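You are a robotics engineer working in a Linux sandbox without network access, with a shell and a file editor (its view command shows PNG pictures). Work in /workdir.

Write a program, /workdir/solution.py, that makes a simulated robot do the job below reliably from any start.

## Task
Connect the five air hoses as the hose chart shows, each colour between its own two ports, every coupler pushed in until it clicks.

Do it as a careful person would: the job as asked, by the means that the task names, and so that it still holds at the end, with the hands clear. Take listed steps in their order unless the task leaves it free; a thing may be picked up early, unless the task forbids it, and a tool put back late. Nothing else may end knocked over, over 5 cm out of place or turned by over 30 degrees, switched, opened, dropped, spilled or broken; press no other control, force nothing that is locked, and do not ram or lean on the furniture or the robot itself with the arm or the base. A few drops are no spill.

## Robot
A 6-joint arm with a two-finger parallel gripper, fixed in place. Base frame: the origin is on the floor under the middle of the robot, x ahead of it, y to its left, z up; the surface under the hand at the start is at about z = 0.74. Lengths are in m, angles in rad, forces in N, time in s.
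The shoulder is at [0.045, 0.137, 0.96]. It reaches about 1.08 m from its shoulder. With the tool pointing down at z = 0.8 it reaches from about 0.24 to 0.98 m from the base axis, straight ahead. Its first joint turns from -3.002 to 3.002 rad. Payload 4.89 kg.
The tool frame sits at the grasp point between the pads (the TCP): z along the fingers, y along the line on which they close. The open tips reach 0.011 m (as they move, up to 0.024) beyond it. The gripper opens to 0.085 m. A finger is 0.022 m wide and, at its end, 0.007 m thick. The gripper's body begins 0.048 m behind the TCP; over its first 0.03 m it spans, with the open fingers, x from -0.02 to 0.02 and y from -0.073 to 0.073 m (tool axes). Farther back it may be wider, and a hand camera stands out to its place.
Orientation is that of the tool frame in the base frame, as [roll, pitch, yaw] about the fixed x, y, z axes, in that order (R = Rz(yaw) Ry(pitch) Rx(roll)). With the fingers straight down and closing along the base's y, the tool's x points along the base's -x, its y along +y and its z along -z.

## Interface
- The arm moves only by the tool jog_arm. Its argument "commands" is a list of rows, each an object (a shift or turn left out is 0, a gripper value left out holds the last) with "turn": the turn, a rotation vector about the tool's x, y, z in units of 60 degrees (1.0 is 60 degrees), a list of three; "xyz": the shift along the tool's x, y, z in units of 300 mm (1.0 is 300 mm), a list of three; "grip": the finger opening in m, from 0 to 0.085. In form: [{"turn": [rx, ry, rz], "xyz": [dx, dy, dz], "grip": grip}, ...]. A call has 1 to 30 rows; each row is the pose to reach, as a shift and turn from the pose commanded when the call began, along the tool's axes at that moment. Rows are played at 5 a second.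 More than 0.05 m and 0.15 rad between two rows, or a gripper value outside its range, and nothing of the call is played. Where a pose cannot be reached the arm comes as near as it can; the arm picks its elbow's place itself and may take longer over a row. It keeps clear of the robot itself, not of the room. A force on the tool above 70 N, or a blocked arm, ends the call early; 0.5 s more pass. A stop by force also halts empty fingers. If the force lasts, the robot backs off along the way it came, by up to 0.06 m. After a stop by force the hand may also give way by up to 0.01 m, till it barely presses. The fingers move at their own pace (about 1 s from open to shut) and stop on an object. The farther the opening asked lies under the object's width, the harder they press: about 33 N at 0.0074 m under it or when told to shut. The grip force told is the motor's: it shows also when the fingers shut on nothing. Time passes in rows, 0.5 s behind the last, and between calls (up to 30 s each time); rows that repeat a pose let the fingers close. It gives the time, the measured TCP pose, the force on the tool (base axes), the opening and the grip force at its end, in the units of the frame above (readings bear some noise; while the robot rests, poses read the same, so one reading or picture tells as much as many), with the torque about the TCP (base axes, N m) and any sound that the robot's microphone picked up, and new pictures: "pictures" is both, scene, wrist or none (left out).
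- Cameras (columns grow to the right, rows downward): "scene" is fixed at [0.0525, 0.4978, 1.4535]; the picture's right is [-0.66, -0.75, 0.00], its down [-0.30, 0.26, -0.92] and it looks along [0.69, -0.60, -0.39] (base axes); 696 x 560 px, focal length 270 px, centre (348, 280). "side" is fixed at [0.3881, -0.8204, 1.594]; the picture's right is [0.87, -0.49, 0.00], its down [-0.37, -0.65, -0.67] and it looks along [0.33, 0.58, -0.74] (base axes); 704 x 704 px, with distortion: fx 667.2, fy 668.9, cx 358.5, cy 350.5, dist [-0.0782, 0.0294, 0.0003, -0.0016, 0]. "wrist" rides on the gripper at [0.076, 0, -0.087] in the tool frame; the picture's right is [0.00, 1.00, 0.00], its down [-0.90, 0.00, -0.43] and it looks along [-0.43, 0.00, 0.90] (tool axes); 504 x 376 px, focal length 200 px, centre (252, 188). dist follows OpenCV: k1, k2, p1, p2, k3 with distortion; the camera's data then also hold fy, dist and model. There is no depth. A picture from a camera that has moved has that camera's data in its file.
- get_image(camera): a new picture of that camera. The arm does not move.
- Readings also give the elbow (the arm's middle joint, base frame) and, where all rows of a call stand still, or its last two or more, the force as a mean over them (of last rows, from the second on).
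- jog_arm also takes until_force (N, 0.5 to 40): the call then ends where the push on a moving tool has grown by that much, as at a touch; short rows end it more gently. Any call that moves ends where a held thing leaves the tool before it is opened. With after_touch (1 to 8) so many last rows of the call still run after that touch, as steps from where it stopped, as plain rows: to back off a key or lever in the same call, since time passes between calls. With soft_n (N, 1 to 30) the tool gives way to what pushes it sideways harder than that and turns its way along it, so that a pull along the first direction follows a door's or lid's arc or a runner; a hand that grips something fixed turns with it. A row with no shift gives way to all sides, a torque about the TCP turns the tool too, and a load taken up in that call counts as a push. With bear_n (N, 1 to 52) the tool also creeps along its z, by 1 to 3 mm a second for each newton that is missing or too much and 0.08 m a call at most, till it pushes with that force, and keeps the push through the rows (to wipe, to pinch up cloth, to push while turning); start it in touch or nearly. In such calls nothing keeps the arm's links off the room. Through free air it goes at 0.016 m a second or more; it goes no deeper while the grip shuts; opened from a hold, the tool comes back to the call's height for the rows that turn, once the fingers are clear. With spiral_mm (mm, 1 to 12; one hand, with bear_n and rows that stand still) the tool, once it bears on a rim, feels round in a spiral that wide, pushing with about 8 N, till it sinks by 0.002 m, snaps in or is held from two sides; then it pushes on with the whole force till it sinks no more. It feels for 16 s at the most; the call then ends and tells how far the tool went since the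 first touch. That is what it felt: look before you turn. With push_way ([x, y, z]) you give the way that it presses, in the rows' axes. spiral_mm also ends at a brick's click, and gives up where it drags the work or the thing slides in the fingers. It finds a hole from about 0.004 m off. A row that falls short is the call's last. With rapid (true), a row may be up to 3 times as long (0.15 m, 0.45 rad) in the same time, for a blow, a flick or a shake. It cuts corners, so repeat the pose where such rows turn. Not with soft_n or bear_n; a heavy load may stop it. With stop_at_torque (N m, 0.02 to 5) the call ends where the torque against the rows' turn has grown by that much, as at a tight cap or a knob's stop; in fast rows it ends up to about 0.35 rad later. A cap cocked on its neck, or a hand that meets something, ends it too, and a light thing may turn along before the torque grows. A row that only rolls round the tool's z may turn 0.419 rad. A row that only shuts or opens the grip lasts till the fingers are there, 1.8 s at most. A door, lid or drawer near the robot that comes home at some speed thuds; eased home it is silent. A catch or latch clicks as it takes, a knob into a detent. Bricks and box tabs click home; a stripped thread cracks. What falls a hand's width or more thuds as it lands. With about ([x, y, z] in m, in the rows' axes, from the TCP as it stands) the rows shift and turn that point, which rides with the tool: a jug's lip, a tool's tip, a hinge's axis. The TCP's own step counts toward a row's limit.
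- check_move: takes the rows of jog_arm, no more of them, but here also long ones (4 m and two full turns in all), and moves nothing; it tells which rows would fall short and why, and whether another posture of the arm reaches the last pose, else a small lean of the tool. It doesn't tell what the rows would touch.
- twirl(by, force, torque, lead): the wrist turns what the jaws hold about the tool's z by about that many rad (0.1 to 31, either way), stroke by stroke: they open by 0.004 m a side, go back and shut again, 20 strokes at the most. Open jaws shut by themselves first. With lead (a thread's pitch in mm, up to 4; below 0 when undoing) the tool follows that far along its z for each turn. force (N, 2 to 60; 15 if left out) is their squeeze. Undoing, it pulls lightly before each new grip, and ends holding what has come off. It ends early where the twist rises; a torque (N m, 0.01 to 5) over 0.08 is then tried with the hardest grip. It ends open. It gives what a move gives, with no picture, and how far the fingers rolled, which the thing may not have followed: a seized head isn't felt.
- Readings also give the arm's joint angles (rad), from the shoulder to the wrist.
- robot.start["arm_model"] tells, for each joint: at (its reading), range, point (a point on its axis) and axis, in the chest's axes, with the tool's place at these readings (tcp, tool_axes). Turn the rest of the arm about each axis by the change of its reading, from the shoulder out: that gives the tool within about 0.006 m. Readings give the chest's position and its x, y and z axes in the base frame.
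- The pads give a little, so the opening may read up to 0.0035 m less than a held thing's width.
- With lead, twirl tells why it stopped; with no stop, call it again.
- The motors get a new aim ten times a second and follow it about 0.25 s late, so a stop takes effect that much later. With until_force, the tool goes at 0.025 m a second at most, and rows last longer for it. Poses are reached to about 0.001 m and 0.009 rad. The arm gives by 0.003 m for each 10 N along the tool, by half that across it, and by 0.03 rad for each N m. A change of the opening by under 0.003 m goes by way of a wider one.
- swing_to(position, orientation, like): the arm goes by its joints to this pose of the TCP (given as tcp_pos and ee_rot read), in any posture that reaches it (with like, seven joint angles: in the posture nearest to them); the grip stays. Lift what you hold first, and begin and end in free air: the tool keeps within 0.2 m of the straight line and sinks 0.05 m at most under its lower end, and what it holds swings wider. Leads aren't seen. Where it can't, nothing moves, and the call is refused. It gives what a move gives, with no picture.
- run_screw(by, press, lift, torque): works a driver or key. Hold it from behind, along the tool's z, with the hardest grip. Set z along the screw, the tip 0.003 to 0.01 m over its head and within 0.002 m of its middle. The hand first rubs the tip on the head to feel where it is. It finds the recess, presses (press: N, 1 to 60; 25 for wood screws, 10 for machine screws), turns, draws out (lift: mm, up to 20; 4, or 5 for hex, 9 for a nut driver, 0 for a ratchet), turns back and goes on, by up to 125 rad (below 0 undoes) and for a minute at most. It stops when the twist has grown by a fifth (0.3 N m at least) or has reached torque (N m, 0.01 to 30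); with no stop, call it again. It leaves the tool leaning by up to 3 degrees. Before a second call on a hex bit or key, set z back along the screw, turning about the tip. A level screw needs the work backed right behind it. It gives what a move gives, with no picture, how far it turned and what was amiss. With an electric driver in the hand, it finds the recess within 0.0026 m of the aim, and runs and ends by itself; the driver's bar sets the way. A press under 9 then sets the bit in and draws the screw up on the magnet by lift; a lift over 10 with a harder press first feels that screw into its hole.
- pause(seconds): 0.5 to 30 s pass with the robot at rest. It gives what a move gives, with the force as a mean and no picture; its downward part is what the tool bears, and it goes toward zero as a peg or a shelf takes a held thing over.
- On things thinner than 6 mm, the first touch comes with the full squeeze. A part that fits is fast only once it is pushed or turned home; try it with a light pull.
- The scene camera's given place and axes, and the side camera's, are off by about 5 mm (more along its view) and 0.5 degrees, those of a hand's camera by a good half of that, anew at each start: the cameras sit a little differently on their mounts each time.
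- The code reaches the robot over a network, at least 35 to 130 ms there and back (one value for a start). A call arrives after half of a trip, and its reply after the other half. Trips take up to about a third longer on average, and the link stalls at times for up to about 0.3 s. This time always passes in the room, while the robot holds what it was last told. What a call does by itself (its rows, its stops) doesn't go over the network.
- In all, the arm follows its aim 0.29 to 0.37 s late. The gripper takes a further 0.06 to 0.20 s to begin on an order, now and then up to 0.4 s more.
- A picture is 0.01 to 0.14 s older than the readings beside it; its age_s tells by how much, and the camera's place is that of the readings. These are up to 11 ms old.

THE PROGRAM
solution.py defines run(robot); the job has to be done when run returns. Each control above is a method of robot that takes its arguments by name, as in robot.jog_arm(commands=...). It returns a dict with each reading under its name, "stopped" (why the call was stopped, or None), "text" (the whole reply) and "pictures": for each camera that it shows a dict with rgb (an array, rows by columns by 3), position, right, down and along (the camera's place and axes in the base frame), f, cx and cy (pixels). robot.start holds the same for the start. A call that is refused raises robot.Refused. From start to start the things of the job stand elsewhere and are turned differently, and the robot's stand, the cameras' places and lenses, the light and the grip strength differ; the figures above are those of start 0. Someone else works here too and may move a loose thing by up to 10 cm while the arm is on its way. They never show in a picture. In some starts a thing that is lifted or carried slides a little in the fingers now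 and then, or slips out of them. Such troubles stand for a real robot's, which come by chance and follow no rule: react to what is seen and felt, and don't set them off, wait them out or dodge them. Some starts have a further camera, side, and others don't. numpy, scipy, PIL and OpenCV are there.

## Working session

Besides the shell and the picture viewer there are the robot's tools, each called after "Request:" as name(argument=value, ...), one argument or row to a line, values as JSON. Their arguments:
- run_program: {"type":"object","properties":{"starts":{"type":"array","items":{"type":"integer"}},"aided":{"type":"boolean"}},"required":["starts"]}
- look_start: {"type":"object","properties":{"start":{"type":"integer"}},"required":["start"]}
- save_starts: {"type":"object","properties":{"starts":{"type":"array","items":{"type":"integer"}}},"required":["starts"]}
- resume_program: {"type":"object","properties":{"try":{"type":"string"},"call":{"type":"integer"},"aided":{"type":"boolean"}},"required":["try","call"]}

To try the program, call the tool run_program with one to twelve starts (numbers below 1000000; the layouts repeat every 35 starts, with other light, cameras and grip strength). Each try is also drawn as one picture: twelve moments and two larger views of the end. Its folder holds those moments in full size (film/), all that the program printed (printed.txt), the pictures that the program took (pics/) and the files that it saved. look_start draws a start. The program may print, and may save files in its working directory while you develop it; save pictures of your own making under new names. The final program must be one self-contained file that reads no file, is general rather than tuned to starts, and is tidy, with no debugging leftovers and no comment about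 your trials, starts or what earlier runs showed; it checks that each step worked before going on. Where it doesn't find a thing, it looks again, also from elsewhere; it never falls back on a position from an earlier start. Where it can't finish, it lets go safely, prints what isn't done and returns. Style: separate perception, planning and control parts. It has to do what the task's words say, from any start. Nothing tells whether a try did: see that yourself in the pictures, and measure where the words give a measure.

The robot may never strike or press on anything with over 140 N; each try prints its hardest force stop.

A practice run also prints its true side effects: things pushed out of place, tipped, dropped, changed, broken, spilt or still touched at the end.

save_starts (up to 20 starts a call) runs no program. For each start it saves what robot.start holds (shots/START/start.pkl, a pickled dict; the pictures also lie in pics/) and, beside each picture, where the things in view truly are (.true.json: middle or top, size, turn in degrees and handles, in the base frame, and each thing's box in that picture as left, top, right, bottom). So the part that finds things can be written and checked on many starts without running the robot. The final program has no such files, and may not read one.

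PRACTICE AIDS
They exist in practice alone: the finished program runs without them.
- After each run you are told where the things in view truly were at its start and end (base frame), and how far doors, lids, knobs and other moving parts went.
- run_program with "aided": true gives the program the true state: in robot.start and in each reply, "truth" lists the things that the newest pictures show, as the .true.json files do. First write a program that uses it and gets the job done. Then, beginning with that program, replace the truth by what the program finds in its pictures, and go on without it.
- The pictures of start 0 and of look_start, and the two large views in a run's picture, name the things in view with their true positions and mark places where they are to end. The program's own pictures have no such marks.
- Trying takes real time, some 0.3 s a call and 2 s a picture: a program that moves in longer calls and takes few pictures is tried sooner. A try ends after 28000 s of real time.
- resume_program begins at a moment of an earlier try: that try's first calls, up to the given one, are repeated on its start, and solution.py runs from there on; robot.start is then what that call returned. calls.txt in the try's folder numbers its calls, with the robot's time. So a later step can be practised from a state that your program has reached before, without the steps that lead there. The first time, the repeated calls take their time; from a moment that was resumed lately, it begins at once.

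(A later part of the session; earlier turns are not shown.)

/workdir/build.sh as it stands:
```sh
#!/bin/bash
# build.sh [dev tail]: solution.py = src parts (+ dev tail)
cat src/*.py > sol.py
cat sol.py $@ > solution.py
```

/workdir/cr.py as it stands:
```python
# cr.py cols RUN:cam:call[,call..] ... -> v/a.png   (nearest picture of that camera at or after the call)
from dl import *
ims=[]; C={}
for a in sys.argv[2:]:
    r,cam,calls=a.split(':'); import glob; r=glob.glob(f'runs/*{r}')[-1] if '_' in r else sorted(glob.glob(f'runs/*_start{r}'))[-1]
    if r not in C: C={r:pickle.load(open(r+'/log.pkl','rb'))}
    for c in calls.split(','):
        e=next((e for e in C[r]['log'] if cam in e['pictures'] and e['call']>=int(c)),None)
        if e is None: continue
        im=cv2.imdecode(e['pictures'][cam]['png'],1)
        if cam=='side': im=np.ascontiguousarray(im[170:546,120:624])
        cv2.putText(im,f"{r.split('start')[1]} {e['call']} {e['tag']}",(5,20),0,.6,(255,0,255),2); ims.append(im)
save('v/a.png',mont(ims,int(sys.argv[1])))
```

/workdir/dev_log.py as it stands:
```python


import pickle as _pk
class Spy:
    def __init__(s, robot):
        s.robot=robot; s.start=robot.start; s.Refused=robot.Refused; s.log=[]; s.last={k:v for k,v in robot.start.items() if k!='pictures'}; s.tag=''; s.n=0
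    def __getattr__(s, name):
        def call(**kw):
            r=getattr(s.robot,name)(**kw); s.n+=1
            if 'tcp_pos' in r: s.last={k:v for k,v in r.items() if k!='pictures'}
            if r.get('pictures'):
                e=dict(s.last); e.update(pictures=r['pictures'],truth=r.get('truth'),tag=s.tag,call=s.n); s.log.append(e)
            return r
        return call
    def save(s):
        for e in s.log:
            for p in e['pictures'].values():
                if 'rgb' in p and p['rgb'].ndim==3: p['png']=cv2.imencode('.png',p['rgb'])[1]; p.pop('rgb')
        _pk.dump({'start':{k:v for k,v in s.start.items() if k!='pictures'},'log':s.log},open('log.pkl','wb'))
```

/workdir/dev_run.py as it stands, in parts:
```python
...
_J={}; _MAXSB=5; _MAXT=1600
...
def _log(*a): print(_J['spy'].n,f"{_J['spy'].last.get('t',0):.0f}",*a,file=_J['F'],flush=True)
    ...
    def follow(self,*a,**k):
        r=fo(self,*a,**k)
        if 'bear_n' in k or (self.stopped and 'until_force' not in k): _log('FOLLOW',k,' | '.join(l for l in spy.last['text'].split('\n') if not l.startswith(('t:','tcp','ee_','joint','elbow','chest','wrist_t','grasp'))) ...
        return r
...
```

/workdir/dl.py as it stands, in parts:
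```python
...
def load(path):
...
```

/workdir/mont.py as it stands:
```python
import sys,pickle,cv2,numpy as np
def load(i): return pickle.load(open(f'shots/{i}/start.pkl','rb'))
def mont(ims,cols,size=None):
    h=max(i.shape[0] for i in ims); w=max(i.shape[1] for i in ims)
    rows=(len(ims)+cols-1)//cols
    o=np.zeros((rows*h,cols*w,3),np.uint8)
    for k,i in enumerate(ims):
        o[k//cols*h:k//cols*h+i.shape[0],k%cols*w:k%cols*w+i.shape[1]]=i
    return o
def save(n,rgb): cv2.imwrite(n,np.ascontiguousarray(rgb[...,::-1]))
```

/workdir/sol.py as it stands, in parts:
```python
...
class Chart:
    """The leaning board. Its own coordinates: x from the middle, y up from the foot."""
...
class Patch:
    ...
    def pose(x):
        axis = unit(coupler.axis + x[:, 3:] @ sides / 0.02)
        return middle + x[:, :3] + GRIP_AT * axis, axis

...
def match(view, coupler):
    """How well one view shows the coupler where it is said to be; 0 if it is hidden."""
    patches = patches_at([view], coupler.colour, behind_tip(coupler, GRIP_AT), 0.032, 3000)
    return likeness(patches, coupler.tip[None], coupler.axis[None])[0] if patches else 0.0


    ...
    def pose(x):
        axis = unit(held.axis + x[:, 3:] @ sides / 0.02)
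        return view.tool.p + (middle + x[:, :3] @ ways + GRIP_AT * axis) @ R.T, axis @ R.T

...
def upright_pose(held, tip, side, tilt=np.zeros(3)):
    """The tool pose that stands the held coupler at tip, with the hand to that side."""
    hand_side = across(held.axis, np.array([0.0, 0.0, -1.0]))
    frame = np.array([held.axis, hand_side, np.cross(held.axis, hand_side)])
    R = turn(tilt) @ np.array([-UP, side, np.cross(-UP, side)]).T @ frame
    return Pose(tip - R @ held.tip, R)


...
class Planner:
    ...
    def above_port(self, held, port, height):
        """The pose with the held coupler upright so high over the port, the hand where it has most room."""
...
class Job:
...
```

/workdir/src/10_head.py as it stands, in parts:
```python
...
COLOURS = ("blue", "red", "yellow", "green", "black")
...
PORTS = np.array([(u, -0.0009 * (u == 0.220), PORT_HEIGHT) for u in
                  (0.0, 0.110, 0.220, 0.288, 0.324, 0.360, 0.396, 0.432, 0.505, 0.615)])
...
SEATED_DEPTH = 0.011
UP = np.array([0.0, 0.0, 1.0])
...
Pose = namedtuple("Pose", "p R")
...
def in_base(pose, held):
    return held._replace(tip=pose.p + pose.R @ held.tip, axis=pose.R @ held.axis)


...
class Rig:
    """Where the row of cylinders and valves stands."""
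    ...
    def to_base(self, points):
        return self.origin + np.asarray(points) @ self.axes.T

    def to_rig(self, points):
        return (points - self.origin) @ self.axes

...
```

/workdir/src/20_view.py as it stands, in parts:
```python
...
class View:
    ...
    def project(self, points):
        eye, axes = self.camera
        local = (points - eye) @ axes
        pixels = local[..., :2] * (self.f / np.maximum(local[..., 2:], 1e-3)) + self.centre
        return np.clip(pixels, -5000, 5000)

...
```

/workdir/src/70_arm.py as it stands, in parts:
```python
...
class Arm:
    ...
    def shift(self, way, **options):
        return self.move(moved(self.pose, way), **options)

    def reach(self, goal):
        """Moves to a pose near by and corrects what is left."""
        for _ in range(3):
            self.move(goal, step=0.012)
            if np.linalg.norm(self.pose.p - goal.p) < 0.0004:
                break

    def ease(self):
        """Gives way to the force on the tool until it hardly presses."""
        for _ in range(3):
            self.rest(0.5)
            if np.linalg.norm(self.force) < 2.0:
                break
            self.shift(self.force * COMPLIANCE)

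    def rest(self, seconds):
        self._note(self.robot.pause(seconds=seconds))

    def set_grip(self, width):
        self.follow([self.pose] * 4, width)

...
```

View /workdir/v/a.png

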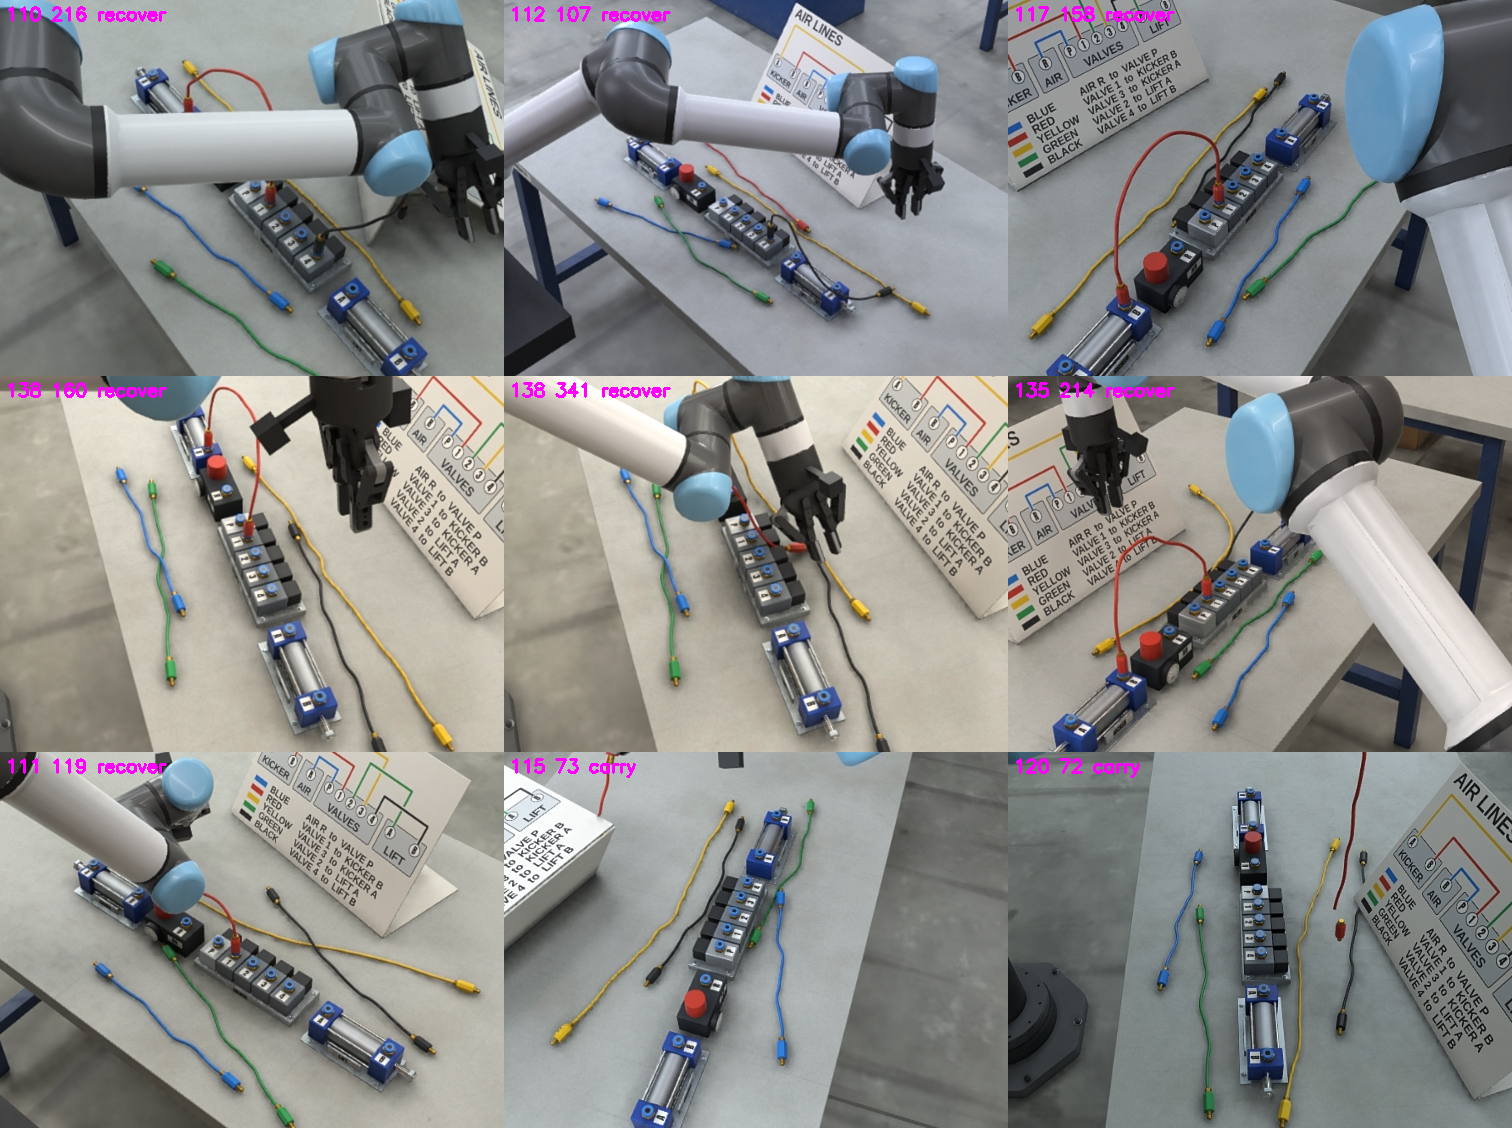

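```bash
cd /workdir
cat > sl.py <<'E'
# in-hand truth vs believed, and jumps of untouched hoses
from dl import *
import re,glob
for r in sys.argv[1:]:
    D=pickle.load(open(r+'/log.pkl','rb')); L=open(r+'/log.txt').read().split('\n'); out=[]
    for l in L:
        m=re.match(r'(\d+) \d+ check_hold \[C\((\w+) \[(.*?)\] \[(.*?)\].*-> C\(\w+ \[(.*?)\]',l)
        if not m: continue
        e=next(e for e in D['log'] if e['call']==int(m[1])); pose=Pose(np.array(e['tcp_pos']),Rotation.from_euler('xyz',e['ee_rot']).as_matrix())
        c=[np.array(t['centre']) for t in e['truth'] if t['name']==m[2]+' coupler']
        if not c: continue
        c=min(c,key=lambda c:np.linalg.norm(c-pose.p)); tip=np.array(m[3].split(),float)/1e3; ax=np.array(m[4].split(),float)
        d=(c-(pose.p+pose.R@(tip-0.0195*ax)))*1e3
        out.append(f"{m[2][:3]}{m[1]}({d[0]:.0f},{d[1]:.0f},{d[2]:.0f}){'*' if m[3]!=m[5] else ''}")
    print(r.split('start')[1],' '.join(out))
    last={}
    for e in D['log']:
        for col in COLOURS:
            c=sorted([t['centre'] for t in e.get('truth') or [] if t['name']==col+' coupler'],key=lambda p:p[1])
            if len(c)==2:
                c=np.array(c)
                if col in last:
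                    d=c-last[col]
                    if np.linalg.norm(d,axis=1).min()>0.012 and np.abs(d[:,2]).max()<0.006: print('    jump',col,e['call'],e['tag'],(d*1e3).round().astype(int).tolist())
                last[col]=c
E
python3 sl.py runs/009_*; grep -h FOLLOW runs/009_*/log.txt | sed -e 's/.*\]}//' | cut -c1-420 | head -6
```

```text
105 red79(9,15,11) red118(9,15,11) bla189(9,17,13) bla230(9,12,9) yel304(10,14,11) yel345(9,13,7) gre416(9,15,10) gre456(9,15,11) blu528(8,17,14) blu567(10,9,5)
107 red79(8,17,14) red120(9,17,14) red195(11,15,10) bla268(10,15,12) bla307(9,15,10) yel407(10,15,12) yel446(9,17,13) blu515(10,15,12) blu552(9,12,7) gre623(10,15,12) gre662(9,15,11)
110 red79(10,15,11) red119(8,16,13) bla190(9,15,12) yel360(9,17,14) yel402(9,15,11) gre474(10,15,11) gre516(8,17,14) blu587(9,15,11) blu629(9,13,8)
111 red79(9,15,12)
112 bla79(10,14,11) red249(10,15,12)
115 red79(9,15,11) bla249(9,17,15)
117 red79(9,15,12) red120(10,15,11) yel301(8,17,14) yel343(9,16,15) gre415(10,12,8) gre456(9,15,10) blu528(8,17,14) blu570(9,13,7)
120 red78(10,14,11) red120(9,15,12) bla191(8,17,15) yel362(9,17,14) yel404(9,17,15)
132 red79(10,15,12) red120(9,15,11) bla220(9,15,11) bla262(9,14,12) yel336(8,17,13) yel376(8,15,12) gre447(9,15,12) gre489(9,14,11) blu561(10,15,11) blu599(8,11,5)
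135 red77(10,15,11) red115(10,15,12) bla186(10,14,11)
136 red79(9,17,13) red121(10,15,11) bla189(9,13,7) bla231(10,15,11) yel346(8,17,13) yel387(9,13,9) gre458(9,15,12) gre498(10,15,10) blu570(9,17,15)* blu608(9,13,7)
138 red79(9,12,7) red121(10,15,11) yel302(10,13,8)
 wrist_force: [-0.3, 0.0, 1.5] | mean force: [-1.7, -0.78, 9.88] | opening: 0.0149 | the tool went since the first touch: [-0.0031, -0.0002, -0.0071] | stopped in row 3: it sank and bears again, or is held from two sides; the commanded pose is now the measured one
 wrist_force: [2.7, -0.2, 1.3] | mean force: [-1.01, 0.04, 8.42] | opening: 0.0157 | the tool went since the first touch: [-0.0033, -0.0003, -0.0105] | heard: snap | stopped in row 3: it sank and bears again, or is held from two sides; the commanded pose is now the measured one
 wrist_force: [0.9, -0.9, 3.7] | mean force: [-0.02, -0.66, 8.83] | opening: 0.0147 | the tool went since the first touch: [-0.0024, 0.0027, -0.0112] | heard: snap | stopped in row 3: it sank and bears again, or is held from two sides; the commanded pose is now the measured one
 wrist_force: [1.1, -1.0, 0.8] | mean force: [-1.63, 0.49, 8.41] | opening: 0.0147 | the tool went since the first touch: [-0.0014, -0.0003, -0.0071] | heard: snap | stopped in row 3: it sank and bears again, or is held from two sides; the commanded pose is now the measured one
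 wrist_force: [1.1, -0.5, 0.0] | mean force: [0.23, -0.68, 9.5] | opening: 0.0145 | the tool went since the first touch: [-0.0014, -0.0002, -0.0075] | heard: snap | stopped in row 3: it sank and bears again, or is held from two sides; the commanded pose is now the measured one
 wrist_force: [0.9, 0.4, 2.5] | mean force: [-0.22, -0.08, 9.55] | opening: 0.0145 | the tool went since the first touch: [0.0014, -0.0003, -0.0143] | heard: snap | stopped in row 3: it sank and bears again, or is held from two sides; the commanded pose is now the measured one
```

```bash
cd /workdir && cat > t6.py <<'E'
from dl import *
ims=[]
for s,(u,v) in ((110,(.4,.24)),(115,(.4,.24)),(120,(.33,.22))):
    D,V,rig,m=load(f'runs/009_start{s}')
    S=[x for x in V if x.tag=='survey'][:9]
    for k in (1,4,3 if s!=120 else 5):
        x=S[k]; p=x.project(rig.to_base((u,v,0))).astype(int); im=np.pad(x.rgb,((100,100),(120,120),(0,0)))[p[1]+100-55:p[1]+100+55,p[0]+120-100:p[0]+120+100]
        ims.append(cv2.resize(im,None,fx=2.4,fy=2.4,interpolation=cv2.INTER_CUBIC)[::-1,::-1].copy())
save('v/a.png',mont(ims,3))
E
python3 t6.py
```

```text
(no output)
```

```bash
cd /workdir && sed -i 's/ax=np.array(m\[4\].split(),float)/ax=np.array(m[4].split(),float)[[1,0,2]]/' sl.py && python3 sl.py runs/009_* | sed -e 's/-0\b/0/g'
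```

```text
105 red79(0,0,-1) red118(0,0,0) bla189(0,0,-1) bla230(0,-1,1) yel304(0,0,0) yel345(-1,0,-1) gre416(0,0,-1) gre456(-1,0,-1) blu528(0,0,-1) blu567(0,0,-1)
107 red79(0,0,-1) red120(0,0,0) red195(2,0,-2) bla268(0,0,0) bla307(0,0,-1) yel407(0,0,0) yel446(0,0,-1) blu515(0,0,1) blu552(0,-1,-1) gre623(1,0,0) gre662(0,0,-1)
110 red79(0,0,0) red119(0,0,-1) bla190(0,0,0) yel360(0,0,-1) yel402(0,0,-1) gre474(0,0,-1) gre516(0,0,0) blu587(0,0,-1) blu629(0,1,0)
111 red79(0,0,1)
112 bla79(0,-1,0) red249(0,0,0)
115 red79(0,0,-1) bla249(1,1,0)
117 red79(0,0,0) red120(0,-1,-1) yel301(0,0,-1) yel343(0,-1,0) gre415(0,0,0) gre456(-1,0,-2) blu528(0,0,0) blu570(-1,0,-2)
120 red78(0,0,0) red120(0,0,1) bla191(0,0,0) yel362(0,0,-1) yel404(0,0,1)
132 red79(0,0,1) red120(-1,0,-1) bla220(0,0,-1) bla262(-1,0,0) yel336(-1,0,-1) yel376(-1,0,1) gre447(-1,0,0) gre489(-1,-1,-1) blu561(1,0,0) blu599(0,0,-1)
135 red77(0,0,0) red115(0,0,0) bla186(0,0,0)
136 red79(0,0,-2) red121(0,0,0) bla189(0,0,-1) bla231(0,0,0) yel346(-1,0,-1) yel387(0,0,0) gre458(0,0,0) gre498(0,0,-1) blu570(0,0,0)* blu608(0,0,-1)
138 red79(0,0,-1) red121(0,0,-1) yel302(0,0,0)
```

View /workdir/v/a.png

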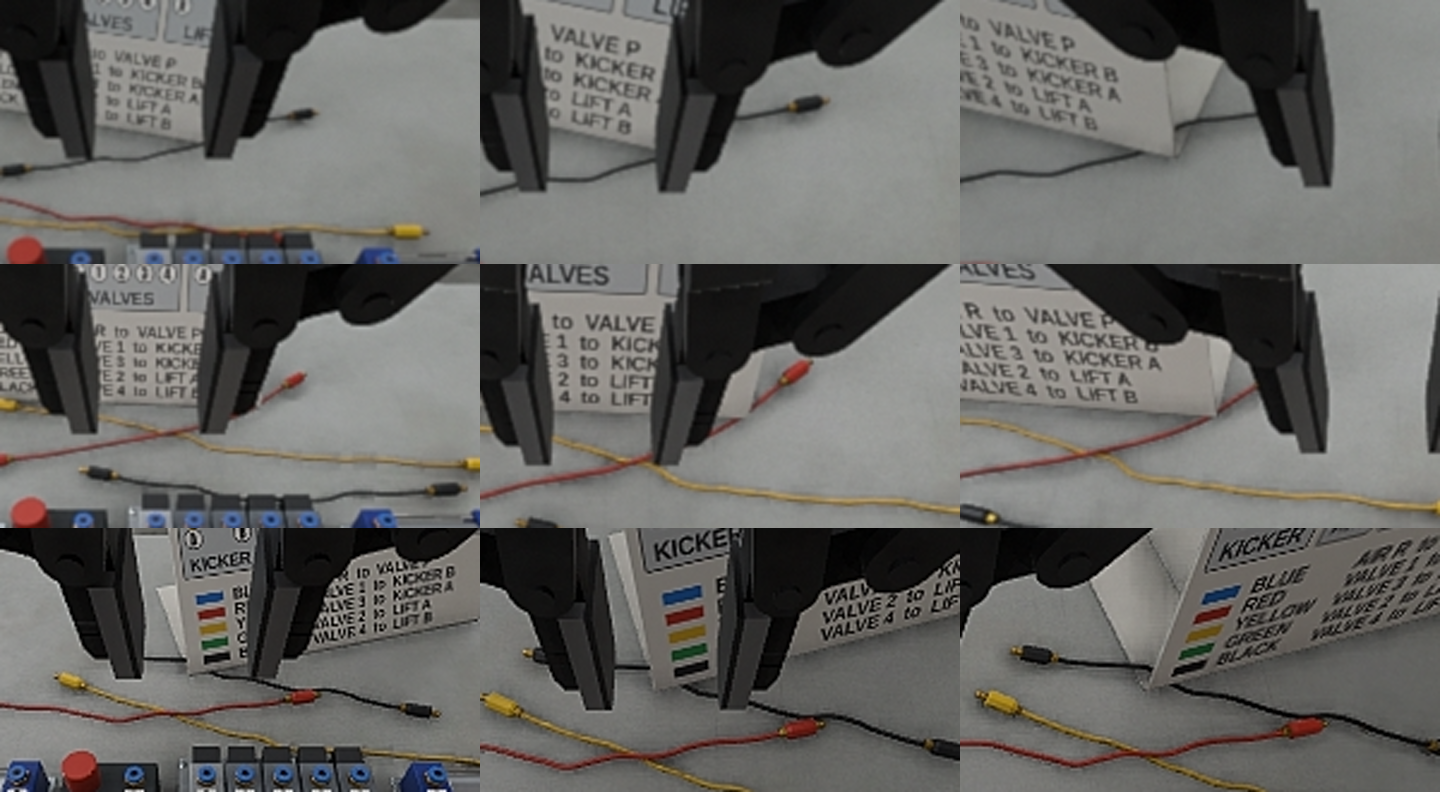

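```bash
cd /workdir && awk '$1>=120 && $1<=142' runs/009_start107/log.txt | grep -E "shift|grip|FOLLOW" | sed -e 's/  */ /g; s/stopped in row.*/STOP/; s/FOLLOW.*since/SPIRAL/' | cut -c1-150; grep -h -A1 "shift \[\[ *0\. *0\. *-0.022" runs/009_*/log.txt | grep "0.022" | sed -e 's/.*P(\[//; s/\]) F \[/ /; s/\] open.*clicks [0-9]*//; s/stopped.*/STOP/' | awk '{printf "%s|", $0}' | sed -e 's/  */ /g' | cut -c1-1500
cat > t7.py <<'E'
from dl import *
L=pickle.load(open('lay.pkl','rb'))
for s,e in L.items():
    rig=Rig(*e['rig']); ch=Chart(*e['chart']); out=[]
    for col in COLOURS:
        c=[x[1] for x in e['C'] if x[0]==col]
        if len(c)<2: continue
        P=np.linspace(c[0],c[1],200)-ch.foot; x,y=P@ch.right,P@ch.back
        d=np.minimum(0.21-abs(x),y).max()
        if d>-0.025: out.append(f'{col} {d*1e3:.0f} x{x[np.minimum(0.21-abs(x),y).argmax()]*1e3:.0f}')
    if out: print(s,out,end='; ')
E
echo; python3 t7.py
```

```text
124 231 shift [[ 0. 0. -0.022]] P([110.1 -21.5 84.9]) F [-1.1 -0.6 2.8] open 0.0149 clicks 1 STOP
125 235 SPIRAL the first touch: [-0.0031, -0.0002, -0.0071] | STOP
127 238 shift [[ 0. 0. -0.02]] P([110.5 -25. 77.5]) F [-0.6 -0.8 2.5] open 0.0149 clicks 1 STOP
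128 239 set_grip [0.017] P([110.1 -24. 76.6]) F [-0.1 -0.3 0.4] open 0.0167 clicks 1 
129 241 set_grip [0.000] P([110.1 -24. 76.7]) F [-0. -0.2 0.1] open 0.015 clicks 1 
132 244 shift [[ 0. 0. -0.02]] P([110.4 -23.6 70.9]) F [2.1 0. 1.5] open 0.015 clicks 2 STOP
134 246 shift [[0.0013 0.0005 0.0004]] P([110.4 -23.3 71.2]) F [-1.8 -1.5 1.2] open 0.015 clicks 2 
136 248 shift [[-0.0009 -0.0007 0.0001]] P([110.4 -23.3 71.2]) F [-0.7 -0.2 -0.3] open 0.015 clicks 2 
138 250 shift [[0. 0. 0.005]] P([110.5 -23.3 74.5]) F [ 0.9 2.7 -3.9] open 0.015 clicks 2 
140 252 set_grip [0.024] P([110.5 -23.8 76.2]) F [ 0.2 0.4 -2.1] open 0.0238 clicks 2 
110.1 -20.1 78.9 -2.9 3.3 15.9 |323.6 -19.4 77.7 -2.6 4. 14.3 |431.8 -21. 77. -2.2 3.7 16.9 |614.4 -16.5 79.7 -0.3 1.9 10.8 |395.7 -18.9 78.9 2.8 3.3 14.2 | -0.2 -16.4 80.4 -2.9 0.7 13.8 |359.6 -19.2 79.3 0.2 1.4 13.5 |504.9 -18.1 79.1 -0.3 1.5 12.7 |219.6 -23.5 76.8 1. 1. 14.8 |285. -15.8 81.4 -2. 1.4 15.7 |324.4 -19.5 76.6 0. -0.7 17.6 |110.1 -21.5 84.9 -1.1 -0.6 2.8 STOP|109.9 -16.7 89.3 -1.7 0. 2. STOP|432.7 -19.7 78.2 1.7 -0.4 12.3 |615.6 -15.6 79. 2.1 2.5 15. | 0.7 -18.2 77.9 1.3 -2.3 11.2 |396.1 -20.3 75.6 2.1 -2.2 18.3 |220.7 -19.3 77.2 -0.1 0.3 13.8 |288.4 -18.2 81.2 -2.2 -0.7 16.3 |360.1 -20. 77.4 2.5 -1.8 14. |505.3 -16.2 78.7 0.6 -1.4 11.7 |110.2 -19.6 76.8 -1.9 1.4 15.6 |323.6 -22.7 76.6 -1.1 3.2 13.6 |432. -18.4 77.6 0.9 1.5 15.1 |395.8 -22.3 76.2 0.8 -0.2 13.9 | 0.1 -20.4 77.9 -3.6 1.1 15.9 |359.8 -18.3 79.2 3. -0.1 16.2 |504.8 -18.7 77. -2.9 1.4 17.2 |287.8 -21. 78.8 2.5 -0.5 12.2 |219.9 -19.3 80.1 -2.1 0.7 14.2 |323.2 -18.2 78.3 1.7 7.9 15.7 |432.2 -19.7 78.5 1.1 1.6 17.2 |110.1 -19.1 77.7 0.7 3.9 18.6 |109.5 -20.1 79.1 -0.8 2.6 13. |617.2 -19.6 86.8 0.1 0.5 2.7 STOP|110.3 -19.7 78.2 -2. 1.1 13.3 |324.1 -18. 90. 0.8 -1. 1.4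 STOP| 0.2 -22.1 75.9 -1.3 -2.7 14.7 |395.8 -20.2 77. 3.7 0.3 16.2 |360.2 -18.8 79.2 -5.8 1.6 12.6 |505.4 -17.5 80.1 -1. 2.1 15.6 |220.3 -22.9 77.3 -0.3 0.4 17.5 |288.3 -20.1 81.4 -0.8 1.2 16.5 |110.2 -19.1 79.2 -0.6 6.2 16.9 |323.5 -18.5 78.3 -2.7 0.2 12.1 |614.5 -21.4 75.6 0.7 4.2 12.7 | -0.1 -22. 75.6 0.7 0.6 15.2 |395.6 -19.7 76.9 1.7 3

5 ['black 3 x206']; 10 ['red 54 x156', 'yellow -11 x-218']; 17 ['red -13 x222']; 
```

```bash
cd /workdir
cat > dev_e2.py <<'E'

def _plug(self, held, port):
    arm=self.arm; rig=self.scene.rig; ring=rig.ports[port]; spy=_J['spy']
    rng=np.random.default_rng(int(abs(spy.start['pictures']['wrist']['position'][0]*1e6+spy.start['pictures']['wrist']['rgb'][:20].sum()))%100000)
    down=lambda: (arm.pose.R.T@-UP).tolist()
    def depth(): return (ring[2]-in_base(arm.pose,held).tip[2])*1e3
    def st(): t=rig.to_rig(in_base(arm.pose,held).tip)*1e3-PORTS[port]*1e3; return f"({t[0]:.1f},{t[1]:.1f},{-t[2]:.1f})F{np.round(arm.force@rig.axes,1).tolist()}c{arm.clicks}"
    def seat():
        c=arm.clicks
        arm.reach(self.planner.above_port(held,port,0.004)); arm.shift(-0.022*UP,step=0.003,until_force=20)
        if arm.clicks==c: arm.follow([arm.pose]*3,bear_n=25,spiral_mm=5,push_way=down())
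        return arm.clicks>c
    def regrip():
        arm.ease(); arm.set_grip(0.021); arm.reach(self.planner.above_port(held,port,-SEATED_DEPTH)); arm.set_grip(0.0)
    if not seat(): _log('X noseat'); raise KeyboardInterrupt
    regrip(); o=[]
    for k in range(9):
        arm.shift(0.002*UP); arm.rest(0.5); o.append(f"{depth():.1f}:{arm.force[2]:.0f}")
        if depth()<4: break
    _log('X pull',*o); arm.shift(0.016*UP,step=0.003)
    for trial in range(11):
        if trial: arm.shift(0.024*UP,step=0.003)
        method='ABCD'[rng.integers(4)]
        du,dv,tilt=[(0,s*a,0) for s in (-1,1) for a in (1,1.5,2,2.5,3.5)][rng.integers(10)] if rng.random()<0.6 else ((rng.choice([-2.5,-1.5,1.5,2.5]),0,0) if rng.random()<0.5 else (0,0,rng.choice([-8,-4,4,8])))
        c=arm.clicks
        arm.reach(upright_pose(held,ring+0.004*UP+1e-3*(du*rig.along+dv*rig.back),-rig.back,np.radians(tilt)*rig.along)); o=[st()]
        if method=='A': arm.shift(-0.022*UP,step=0.003,until_force=20); o.append(st())
        if method=='B':
            arm.shift(-0.016*UP,step=0.002,until_force=4); o.append(st())
            for k in range(4):
                if arm.clicks==c:
                    arm.shift(-0.003*UP); arm.rest(0.5); o.append(st())
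        if method=='C':
            try: arm.shift(-0.022*UP,step=0.003,until_force=20,soft_n=1.5)
            except spy.Refused as e: o.append(str(e)[:80]); arm.shift(-0.021*UP,step=0.0015,soft_n=1.5)
            o.append(st())
        if method=='D':
            arm.shift(-0.003*UP); arm.follow([arm.pose]*3,bear_n=25,spiral_mm=5,push_way=down()); o.append(st())
        ok=arm.clicks>c
        T=[t['centre'] for t in spy.get_image(camera='wrist')['truth'] if t['name']==held.colour+' coupler']
        z=min(T,key=lambda t:np.linalg.norm(t-ring))[2] if T else 0
        _log('X',method,du,dv,tilt,'OK' if ok else 'NO',z,*o)
        if not ok:
            arm.ease(); arm.shift((depth()*1e-3+0.004)*UP,step=0.003)
            if not seat(): _log('X noseat'); raise KeyboardInterrupt
        regrip()
    raise KeyboardInterrupt
Job.plug=_plug
E
./build.sh dev_log.py dev_run.py dev_e2.py
```

```text
(no output)
```

Request:
run_program(
  starts=[1,3,4,8,9,11,13,16],
  aided=true,
)

```text
start 1: the program ran to its end; ended at 450 s after 325 calls; force stops 0; side effects: red hose a is still touched; picture: runs/010_start1/film.png
truly, at the start (base frame, m): blue hose middle [0.585, -0.02, 0.744]; blue coupler middle [0.56, 0.132, 0.747], turned -175.0 degrees; blue coupler middle [0.601, -0.172, 0.747], turned -178.0 degrees; red hose middle [0.844, -0.12, 0.745]; red coupler middle [0.863, 0.086, 0.747], turned 156.0 degrees; red coupler middle [0.86, -0.327, 0.748], turned -84.0 degrees; yellow hose middle [0.782, -0.217, 0.743]; yellow coupler middle [0.747, 0.075, 0.747], turned -176.0 degrees; yellow coupler middle [0.814, -0.509, 0.747], turned -176.0 degrees; green hose middle [0.556, -0.238, 0.744]; green coupler middle [0.507, -0.063, 0.747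], turned -161.0 degrees; green coupler middle [0.57, -0.42, 0.747], turned 176.0 degrees; black hose middle [0.85, -0.288, 0.744]; black coupler middle [0.868, -0.091, 0.747], turned 164.0 degrees; black coupler middle [0.85, -0.487, 0.747], turned -179.0 degrees
truly, at the end (base frame, m): blue hose middle [0.585, -0.02, 0.744]; blue coupler middle [0.56, 0.132, 0.747], turned -175.0 degrees; blue coupler middle [0.601, -0.172, 0.747], turned -178.0 degrees; red hose middle [0.724, -0.077, 0.811]; red coupler middle [0.677, 0.06, 0.805], turned 1.0 degrees; red coupler middle [0.797, -0.254, 0.747], turned -152.0 degrees; yellow hose middle [0.781, -0.217, 0.743]; yellow coupler middle [0.747, 0.074, 0.747], turned -179.0 degrees; yellow coupler middle [0.814, -0.509, 0.747], turned -179.0 degrees; green hose middle [0.556, -0.238, 0.744]; green coupler middle [0.507, -0.063, 0.747], turned -161.0 degrees; green coupler middle [0.57, -0.42, 0.747], turned 176.0 degrees; black hose middle [0.851, -0.288, 0.743]; black coupler middle [0.868, -0.091, 0.747], turned 170.0 degrees; black coupler middle [0.85, -0.487, 0.747], turned -179.0 degrees; hose chart middle [1.011, -0.201, 0.873], turned -97.0 degrees
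ABORT

start 3: the program ran to its end; ended at 502 s after 366 calls; force stops 0; side effects: red hose b is still touched; picture: runs/010_start3/film.png
truly, at the start (base frame, m): blue hose middle [0.551, -0.11, 0.744]; blue coupler middle [0.534, 0.042, 0.747], turned -173.0 degrees; blue coupler middle [0.567, -0.263, 0.747], turned -173.0 degrees; red hose middle [0.779, -0.178, 0.746]; red coupler middle [0.792, 0.028, 0.747], turned 162.0 degrees; red coupler middle [0.825, -0.375, 0.748], turned -64.0 degrees; yellow hose middle [0.716, -0.213, 0.744]; yellow coupler middle [0.68, 0.077, 0.747], turned -178.0 degrees; yellow coupler middle [0.806, -0.487, 0.747], turned -113.0 degrees; green hose middle [0.488, -0.369, 0.744]; green coupler middle [0.454, -0.189, 0.747], turned -170.0 degrees; green coupler middle [0.519, -0.55, 0.747], turned -170.0 degrees; black hose middle [0.744, -0.407, 0.743]; black coupler middle [0.787, -0.214, 0.747], turned 84.0 degrees; black coupler middle [0.705, -0.602, 0.747], turned 166.0 degrees
truly, at the end (base frame, m): blue hose middle [0.551, -0.11, 0.744]; blue coupler middle [0.534, 0.042, 0.747], turned -173.0 degrees; blue coupler middle [0.567, -0.263, 0.747], turned -173.0 degrees; red hose middle [0.597, -0.139, 0.825]; red coupler middle [0.684, -0.072, 0.748], turned 87.0 degrees; red coupler middle [0.627, -0.254, 0.805], turned 179.0 degrees; yellow hose middle [0.715, -0.213, 0.744]; yellow coupler middle [0.68, 0.077, 0.747], turned -178.0 degrees; yellow coupler middle [0.806, -0.487, 0.747], turned -139.0 degrees; green hose middle [0.488, -0.369, 0.744]; green coupler middle [0.454, -0.189, 0.747], turned -170.0 degrees; green coupler middle [0.519, -0.55, 0.747], turned -170.0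 degrees; black hose middle [0.744, -0.407, 0.744]; black coupler middle [0.787, -0.214, 0.747], turned 162.0 degrees; black coupler middle [0.705, -0.602, 0.747], turned 166.0 degrees; hose chart middle [0.972, -0.199, 0.873], turned -84.0 degrees
ABORT

start 4: the program ran to its end; ended at 503 s after 363 calls; force stops 0; side effects: black hose b is still touched; picture: runs/010_start4/film.png
truly, at the start (base frame, m): blue hose middle [0.611, -0.224, 0.745]; blue coupler middle [0.66, -0.078, 0.747], turned 155.0 degrees; blue coupler middle [0.557, -0.368, 0.748], turned -112.0 degrees; red hose middle [0.791, -0.178, 0.752]; red coupler middle [0.806, 0.029, 0.747], turned -5.0 degrees; red coupler middle [0.764, -0.383, 0.749], turned 163.0 degrees; yellow hose middle [0.838, -0.168, 0.743]; yellow coupler middle [0.863, 0.122, 0.747], turned -179.0 degrees; yellow coupler middle [0.791, -0.457, 0.747], turned 176.0 degrees; green hose middle [0.573, -0.247, 0.744]; green coupler middle [0.57, -0.064, 0.747], turned 179.0 degrees; green coupler middle [0.575, -0.431, 0.747], turned 177.0 degrees; black hose middle [0.824, -0.239, 0.745]; black coupler middle [0.788, -0.044, 0.747], turned -176.0 degrees; black coupler middle [0.855, -0.435, 0.747], turned -177.0 degrees
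truly, at the end (base frame, m): blue hose middle [0.611, -0.224, 0.745]; blue coupler middle [0.66, -0.078, 0.747], turned 155.0 degrees; blue coupler middle [0.557, -0.368, 0.748], turned -112.0 degrees; red hose middle [0.825, -0.233, 0.749]; red coupler middle [0.839, -0.027, 0.747], turned 0.0 degrees; red coupler middle [0.766, -0.431, 0.747], turned 158.0 degrees; yellow hose middle [0.839, -0.168, 0.743]; yellow coupler middle [0.863, 0.122, 0.747], turned -179.0 degrees; yellow coupler middle [0.79, -0.457, 0.747], turned 177.0 degrees; green hose middle [0.573, -0.247, 0.744]; green coupler middle [0.57, -0.064, 0.747], turned 179.0 degrees; green coupler middle [0.575, -0.431, 0.747], turned 177.0 degrees; black hose middle [0.776, -0.367, 0.815]; black coupler middle [0.857, -0.205, 0.748], turned -35.0 degrees; black coupler middle [0.727, -0.495, 0.805], turned 180.0 degrees; hose chart middle [1.023, -0.188, 0.873], turned -93.0 degrees
ABORT

start 8: the program ran to its end; ended at 421 s after 306 calls; force stops 0; side effects: black hose a is still touched; picture: runs/010_start8/film.png
truly, at the start (base frame, m): blue hose middle [0.594, -0.095, 0.744]; blue coupler middle [0.565, 0.056, 0.747], turned -169.0 degrees; blue coupler middle [0.622, -0.246, 0.747], turned -168.0 degrees; red hose middle [0.877, -0.184, 0.743]; red coupler middle [0.875, 0.025, 0.747], turned 178.0 degrees; red coupler middle [0.878, -0.392, 0.747], turned 178.0 degrees; yellow hose middle [0.8, -0.203, 0.743]; yellow coupler middle [0.827, 0.089, 0.747], turned 173.0 degrees; yellow coupler middle [0.771, -0.495, 0.747], turned 173.0 degrees; green hose middle [0.548, -0.297, 0.744]; green coupler middle [0.545, -0.113, 0.747], turned -179.0 degrees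; green coupler middle [0.55, -0.48, 0.747], turned -180.0 degrees; black hose middle [0.842, -0.275, 0.743]; black coupler middle [0.863, -0.078, 0.747], turned 172.0 degrees; black coupler middle [0.819, -0.473, 0.747], turned 172.0 degrees
truly, at the end (base frame, m): blue hose middle [0.594, -0.095, 0.744]; blue coupler middle [0.565, 0.056, 0.747], turned -169.0 degrees; blue coupler middle [0.622, -0.246, 0.747], turned -168.0 degrees; red hose middle [0.877, -0.184, 0.743]; red coupler middle [0.875, 0.025, 0.747], turned 178.0 degrees; red coupler middle [0.878, -0.392, 0.747], turned 178.0 degrees; yellow hose middle [0.8, -0.203, 0.743]; yellow coupler middle [0.827, 0.089, 0.747], turned 173.0 degrees; yellow coupler middle [0.771, -0.495, 0.747], turned 173.0 degrees; green hose middle [0.548, -0.297, 0.744]; green coupler middle [0.545, -0.113, 0.747], turned -179.0 degrees; green coupler middle [0.55, -0.48, 0.747], turned -180.0 degrees; black hose middle [0.725, -0.44, 0.819]; black coupler middle [0.677, -0.312, 0.805], turned 0.0 degrees; black coupler middle [0.8, -0.603, 0.749], turned -147.0 degrees; hose chart middle [1.067, -0.266, 0.873], turned -92.0 degrees
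ABORT

start 9: the program ran to its end; ended at 451 s after 324 calls; force stops 0; side effects: black hose a is still touched; picture: runs/010_start9/film.png
truly, at the start (base frame, m): blue hose middle [0.572, -0.214, 0.746]; blue coupler middle [0.516, -0.072, 0.747], turned -102.0 degrees; blue coupler middle [0.612, -0.363, 0.747], turned -160.0 degrees; red hose middle [0.788, -0.208, 0.743]; red coupler middle [0.803, -0.001, 0.747], turned 175.0 degrees; red coupler middle [0.735, -0.408, 0.747], turned 152.0 degrees; yellow hose middle [0.807, -0.199, 0.743]; yellow coupler middle [0.837, 0.093, 0.747], turned 172.0 degrees; yellow coupler middle [0.743, -0.484, 0.747], turned 157.0 degrees; green hose middle [0.563, -0.225, 0.744]; green coupler middle [0.582, -0.043, 0.747], turned 177.0 degrees; green coupler middle [0.54, -0.407, 0.747], turned 175.0 degrees; black hose middle [0.823, -0.391, 0.744]; black coupler middle [0.886, -0.203, 0.747], turned 158.0 degrees; black coupler middle [0.758, -0.579, 0.747], turned 158.0 degrees
truly, at the end (base frame, m): blue hose middle [0.572, -0.214, 0.746]; blue coupler middle [0.516, -0.072, 0.747], turned -102.0 degrees; blue coupler middle [0.612, -0.363, 0.747], turned -160.0 degrees; red hose middle [0.788, -0.208, 0.743]; red coupler middle [0.803, -0.001, 0.747], turned 175.0 degrees; red coupler middle [0.735, -0.408, 0.747], turned 152.0 degrees; yellow hose middle [0.807, -0.199, 0.743]; yellow coupler middle [0.837, 0.093, 0.747], turned 172.0 degrees; yellow coupler middle [0.743, -0.484, 0.747], turned 157.0 degrees; green hose middle [0.563, -0.225, 0.744]; green coupler middle [0.582, -0.043, 0.747], turned 177.0 degrees; green coupler middle [0.54, -0.407, 0.747], turned 175.0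 degrees; black hose middle [0.688, -0.448, 0.819]; black coupler middle [0.676, -0.312, 0.805], turned -1.0 degrees; black coupler middle [0.695, -0.628, 0.749], turned -175.0 degrees; hose chart middle [1.047, -0.32, 0.873], turned -81.0 degrees
ABORT

start 11: the program ran to its end; ended at 461 s after 352 calls; force stops 0; side effects: black hose a is still touched; picture: runs/010_start11/film.png
truly, at the start (base frame, m): blue hose middle [0.62, -0.117, 0.746]; blue coupler middle [0.571, 0.028, 0.747], turned -170.0 degrees; blue coupler middle [0.676, -0.261, 0.748], turned -69.0 degrees; red hose middle [0.905, -0.07, 0.743]; red coupler middle [0.911, 0.136, 0.747], turned 165.0 degrees; red coupler middle [0.947, -0.272, 0.747], turned -166.0 degrees; yellow hose middle [0.812, -0.098, 0.743]; yellow coupler middle [0.785, 0.195, 0.747], turned -180.0 degrees; yellow coupler middle [0.837, -0.39, 0.747], turned 179.0 degrees; green hose middle [0.638, -0.191, 0.744]; green coupler middle [0.634, -0.008, 0.747], turned -177.0 degrees; green coupler middle [0.632, -0.374, 0.747], turned 180.0 degrees; black hose middle [0.811, -0.343, 0.745]; black coupler middle [0.847, -0.149, 0.748], turned -111.0 degrees; black coupler middle [0.798, -0.541, 0.747], turned 172.0 degrees
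truly, at the end (base frame, m): blue hose middle [0.62, -0.117, 0.746]; blue coupler middle [0.571, 0.028, 0.747], turned -170.0 degrees; blue coupler middle [0.676, -0.261, 0.748], turned -69.0 degrees; red hose middle [0.905, -0.07, 0.743]; red coupler middle [0.911, 0.136, 0.747], turned 165.0 degrees; red coupler middle [0.947, -0.272, 0.747], turned -166.0 degrees; yellow hose middle [0.812, -0.098, 0.743]; yellow coupler middle [0.785, 0.195, 0.747], turned -179.0 degrees; yellow coupler middle [0.837, -0.39, 0.747], turned 180.0 degrees; green hose middle [0.638, -0.191, 0.744]; green coupler middle [0.634, -0.008, 0.747], turned -177.0 degrees; green coupler middle [0.632, -0.374, 0.747], turned 180.0 degrees; black hose middle [0.76, -0.392, 0.82]; black coupler middle [0.727, -0.262, 0.805], turned -1.0 degrees; black coupler middle [0.824, -0.559, 0.749], turned -151.0 degrees; hose chart middle [1.068, -0.236, 0.873], turned -93.0 degrees
ABORT

start 13: the program ran to its end; ended at 433 s after 328 calls; force stops 0; side effects: red hose a is still touched; picture: runs/010_start13/film.png
truly, at the start (base frame, m): blue hose middle [0.574, -0.1, 0.744]; blue coupler middle [0.53, 0.047, 0.747], turned -163.0 degrees; blue coupler middle [0.617, -0.248, 0.747], turned -163.0 degrees; red hose middle [0.816, -0.185, 0.743]; red coupler middle [0.83, 0.023, 0.747], turned 174.0 degrees; red coupler middle [0.778, -0.389, 0.747], turned 160.0 degrees; yellow hose middle [0.753, -0.25, 0.743]; yellow coupler middle [0.743, 0.043, 0.747], turned 180.0 degrees; yellow coupler middle [0.76, -0.544, 0.747], turned -180.0 degrees; green hose middle [0.608, -0.399, 0.744]; green coupler middle [0.564, -0.221, 0.747], turned -166.0 degrees;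 green coupler middle [0.656, -0.576, 0.748], turned -76.0 degrees; black hose middle [0.815, -0.287, 0.744]; black coupler middle [0.851, -0.092, 0.747], turned 164.0 degrees; black coupler middle [0.779, -0.482, 0.747], turned 167.0 degrees
truly, at the end (base frame, m): blue hose middle [0.574, -0.1, 0.744]; blue coupler middle [0.53, 0.047, 0.747], turned -163.0 degrees; blue coupler middle [0.617, -0.248, 0.747], turned -163.0 degrees; red hose middle [0.706, -0.132, 0.819]; red coupler middle [0.677, 0.01, 0.805], turned -1.0 degrees; red coupler middle [0.737, -0.32, 0.749], turned -168.0 degrees; yellow hose middle [0.753, -0.25, 0.743]; yellow coupler middle [0.743, 0.043, 0.747], turned 178.0 degrees; yellow coupler middle [0.76, -0.544, 0.747], turned 179.0 degrees; green hose middle [0.608, -0.399, 0.744]; green coupler middle [0.564, -0.221, 0.747], turned -166.0 degrees; green coupler middle [0.656, -0.576, 0.748], turned -76.0 degrees; black hose middle [0.816, -0.287, 0.743]; black coupler middle [0.852, -0.092, 0.747], turned 171.0 degrees; black coupler middle [0.779, -0.482, 0.747], turned 169.0 degrees
ABORT

start 16: the program ran to its end; ended at 444 s after 283 calls; force stops 0; side effects: red hose b is still touched; picture: runs/010_start16/film.png
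truly, at the start (base frame, m): blue hose middle [0.647, -0.218, 0.744]; blue coupler middle [0.646, -0.065, 0.747], turned -179.0 degrees; blue coupler middle [0.647, -0.372, 0.747], turned -179.0 degrees; red hose middle [0.84, -0.301, 0.743]; red coupler middle [0.839, -0.093, 0.747], turned 174.0 degrees; red coupler middle [0.868, -0.507, 0.747], turned -170.0 degrees; yellow hose middle [0.795, -0.282, 0.743]; yellow coupler middle [0.791, 0.011, 0.747], turned 178.0 degrees; yellow coupler middle [0.796, -0.576, 0.747], turned 179.0 degrees; green hose middle [0.613, -0.44, 0.744]; green coupler middle [0.555, -0.266, 0.747], turned -162.0 degrees; green coupler middle [0.668, -0.615, 0.747], turned -162.0 degrees; black hose middle [0.84, -0.446, 0.746]; black coupler middle [0.88, -0.252, 0.748], turned 170.0 degrees; black coupler middle [0.828, -0.642, 0.748], turned 5.0 degrees
truly, at the end (base frame, m): blue hose middle [0.647, -0.218, 0.744]; blue coupler middle [0.646, -0.065, 0.747], turned -179.0 degrees; blue coupler middle [0.647, -0.372, 0.747], turned -179.0 degrees; red hose middle [0.785, -0.17, 0.809]; red coupler middle [0.846, 0.012, 0.747], turned -17.0 degrees; red coupler middle [0.727, -0.304, 0.805], turned 180.0 degrees; yellow hose middle [0.795, -0.282, 0.743]; yellow coupler middle [0.791, 0.011, 0.747], turned 178.0 degrees; yellow coupler middle [0.796, -0.576, 0.747], turned 179.0 degrees; green hose middle [0.613, -0.44, 0.744]; green coupler middle [0.555, -0.266, 0.747], turned -162.0 degrees; green coupler middle [0.668, -0.615, 0.747], turned -162.0 degrees; black hose middle [0.824, -0.383, 0.744]; black coupler middle [0.833, -0.185, 0.747], turned 173.0 degrees; black coupler middle [0.819, -0.581, 0.747], turned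 179.0 degrees; hose chart middle [1.01, -0.212, 0.873], turned -89.0 degrees
ABORT
```

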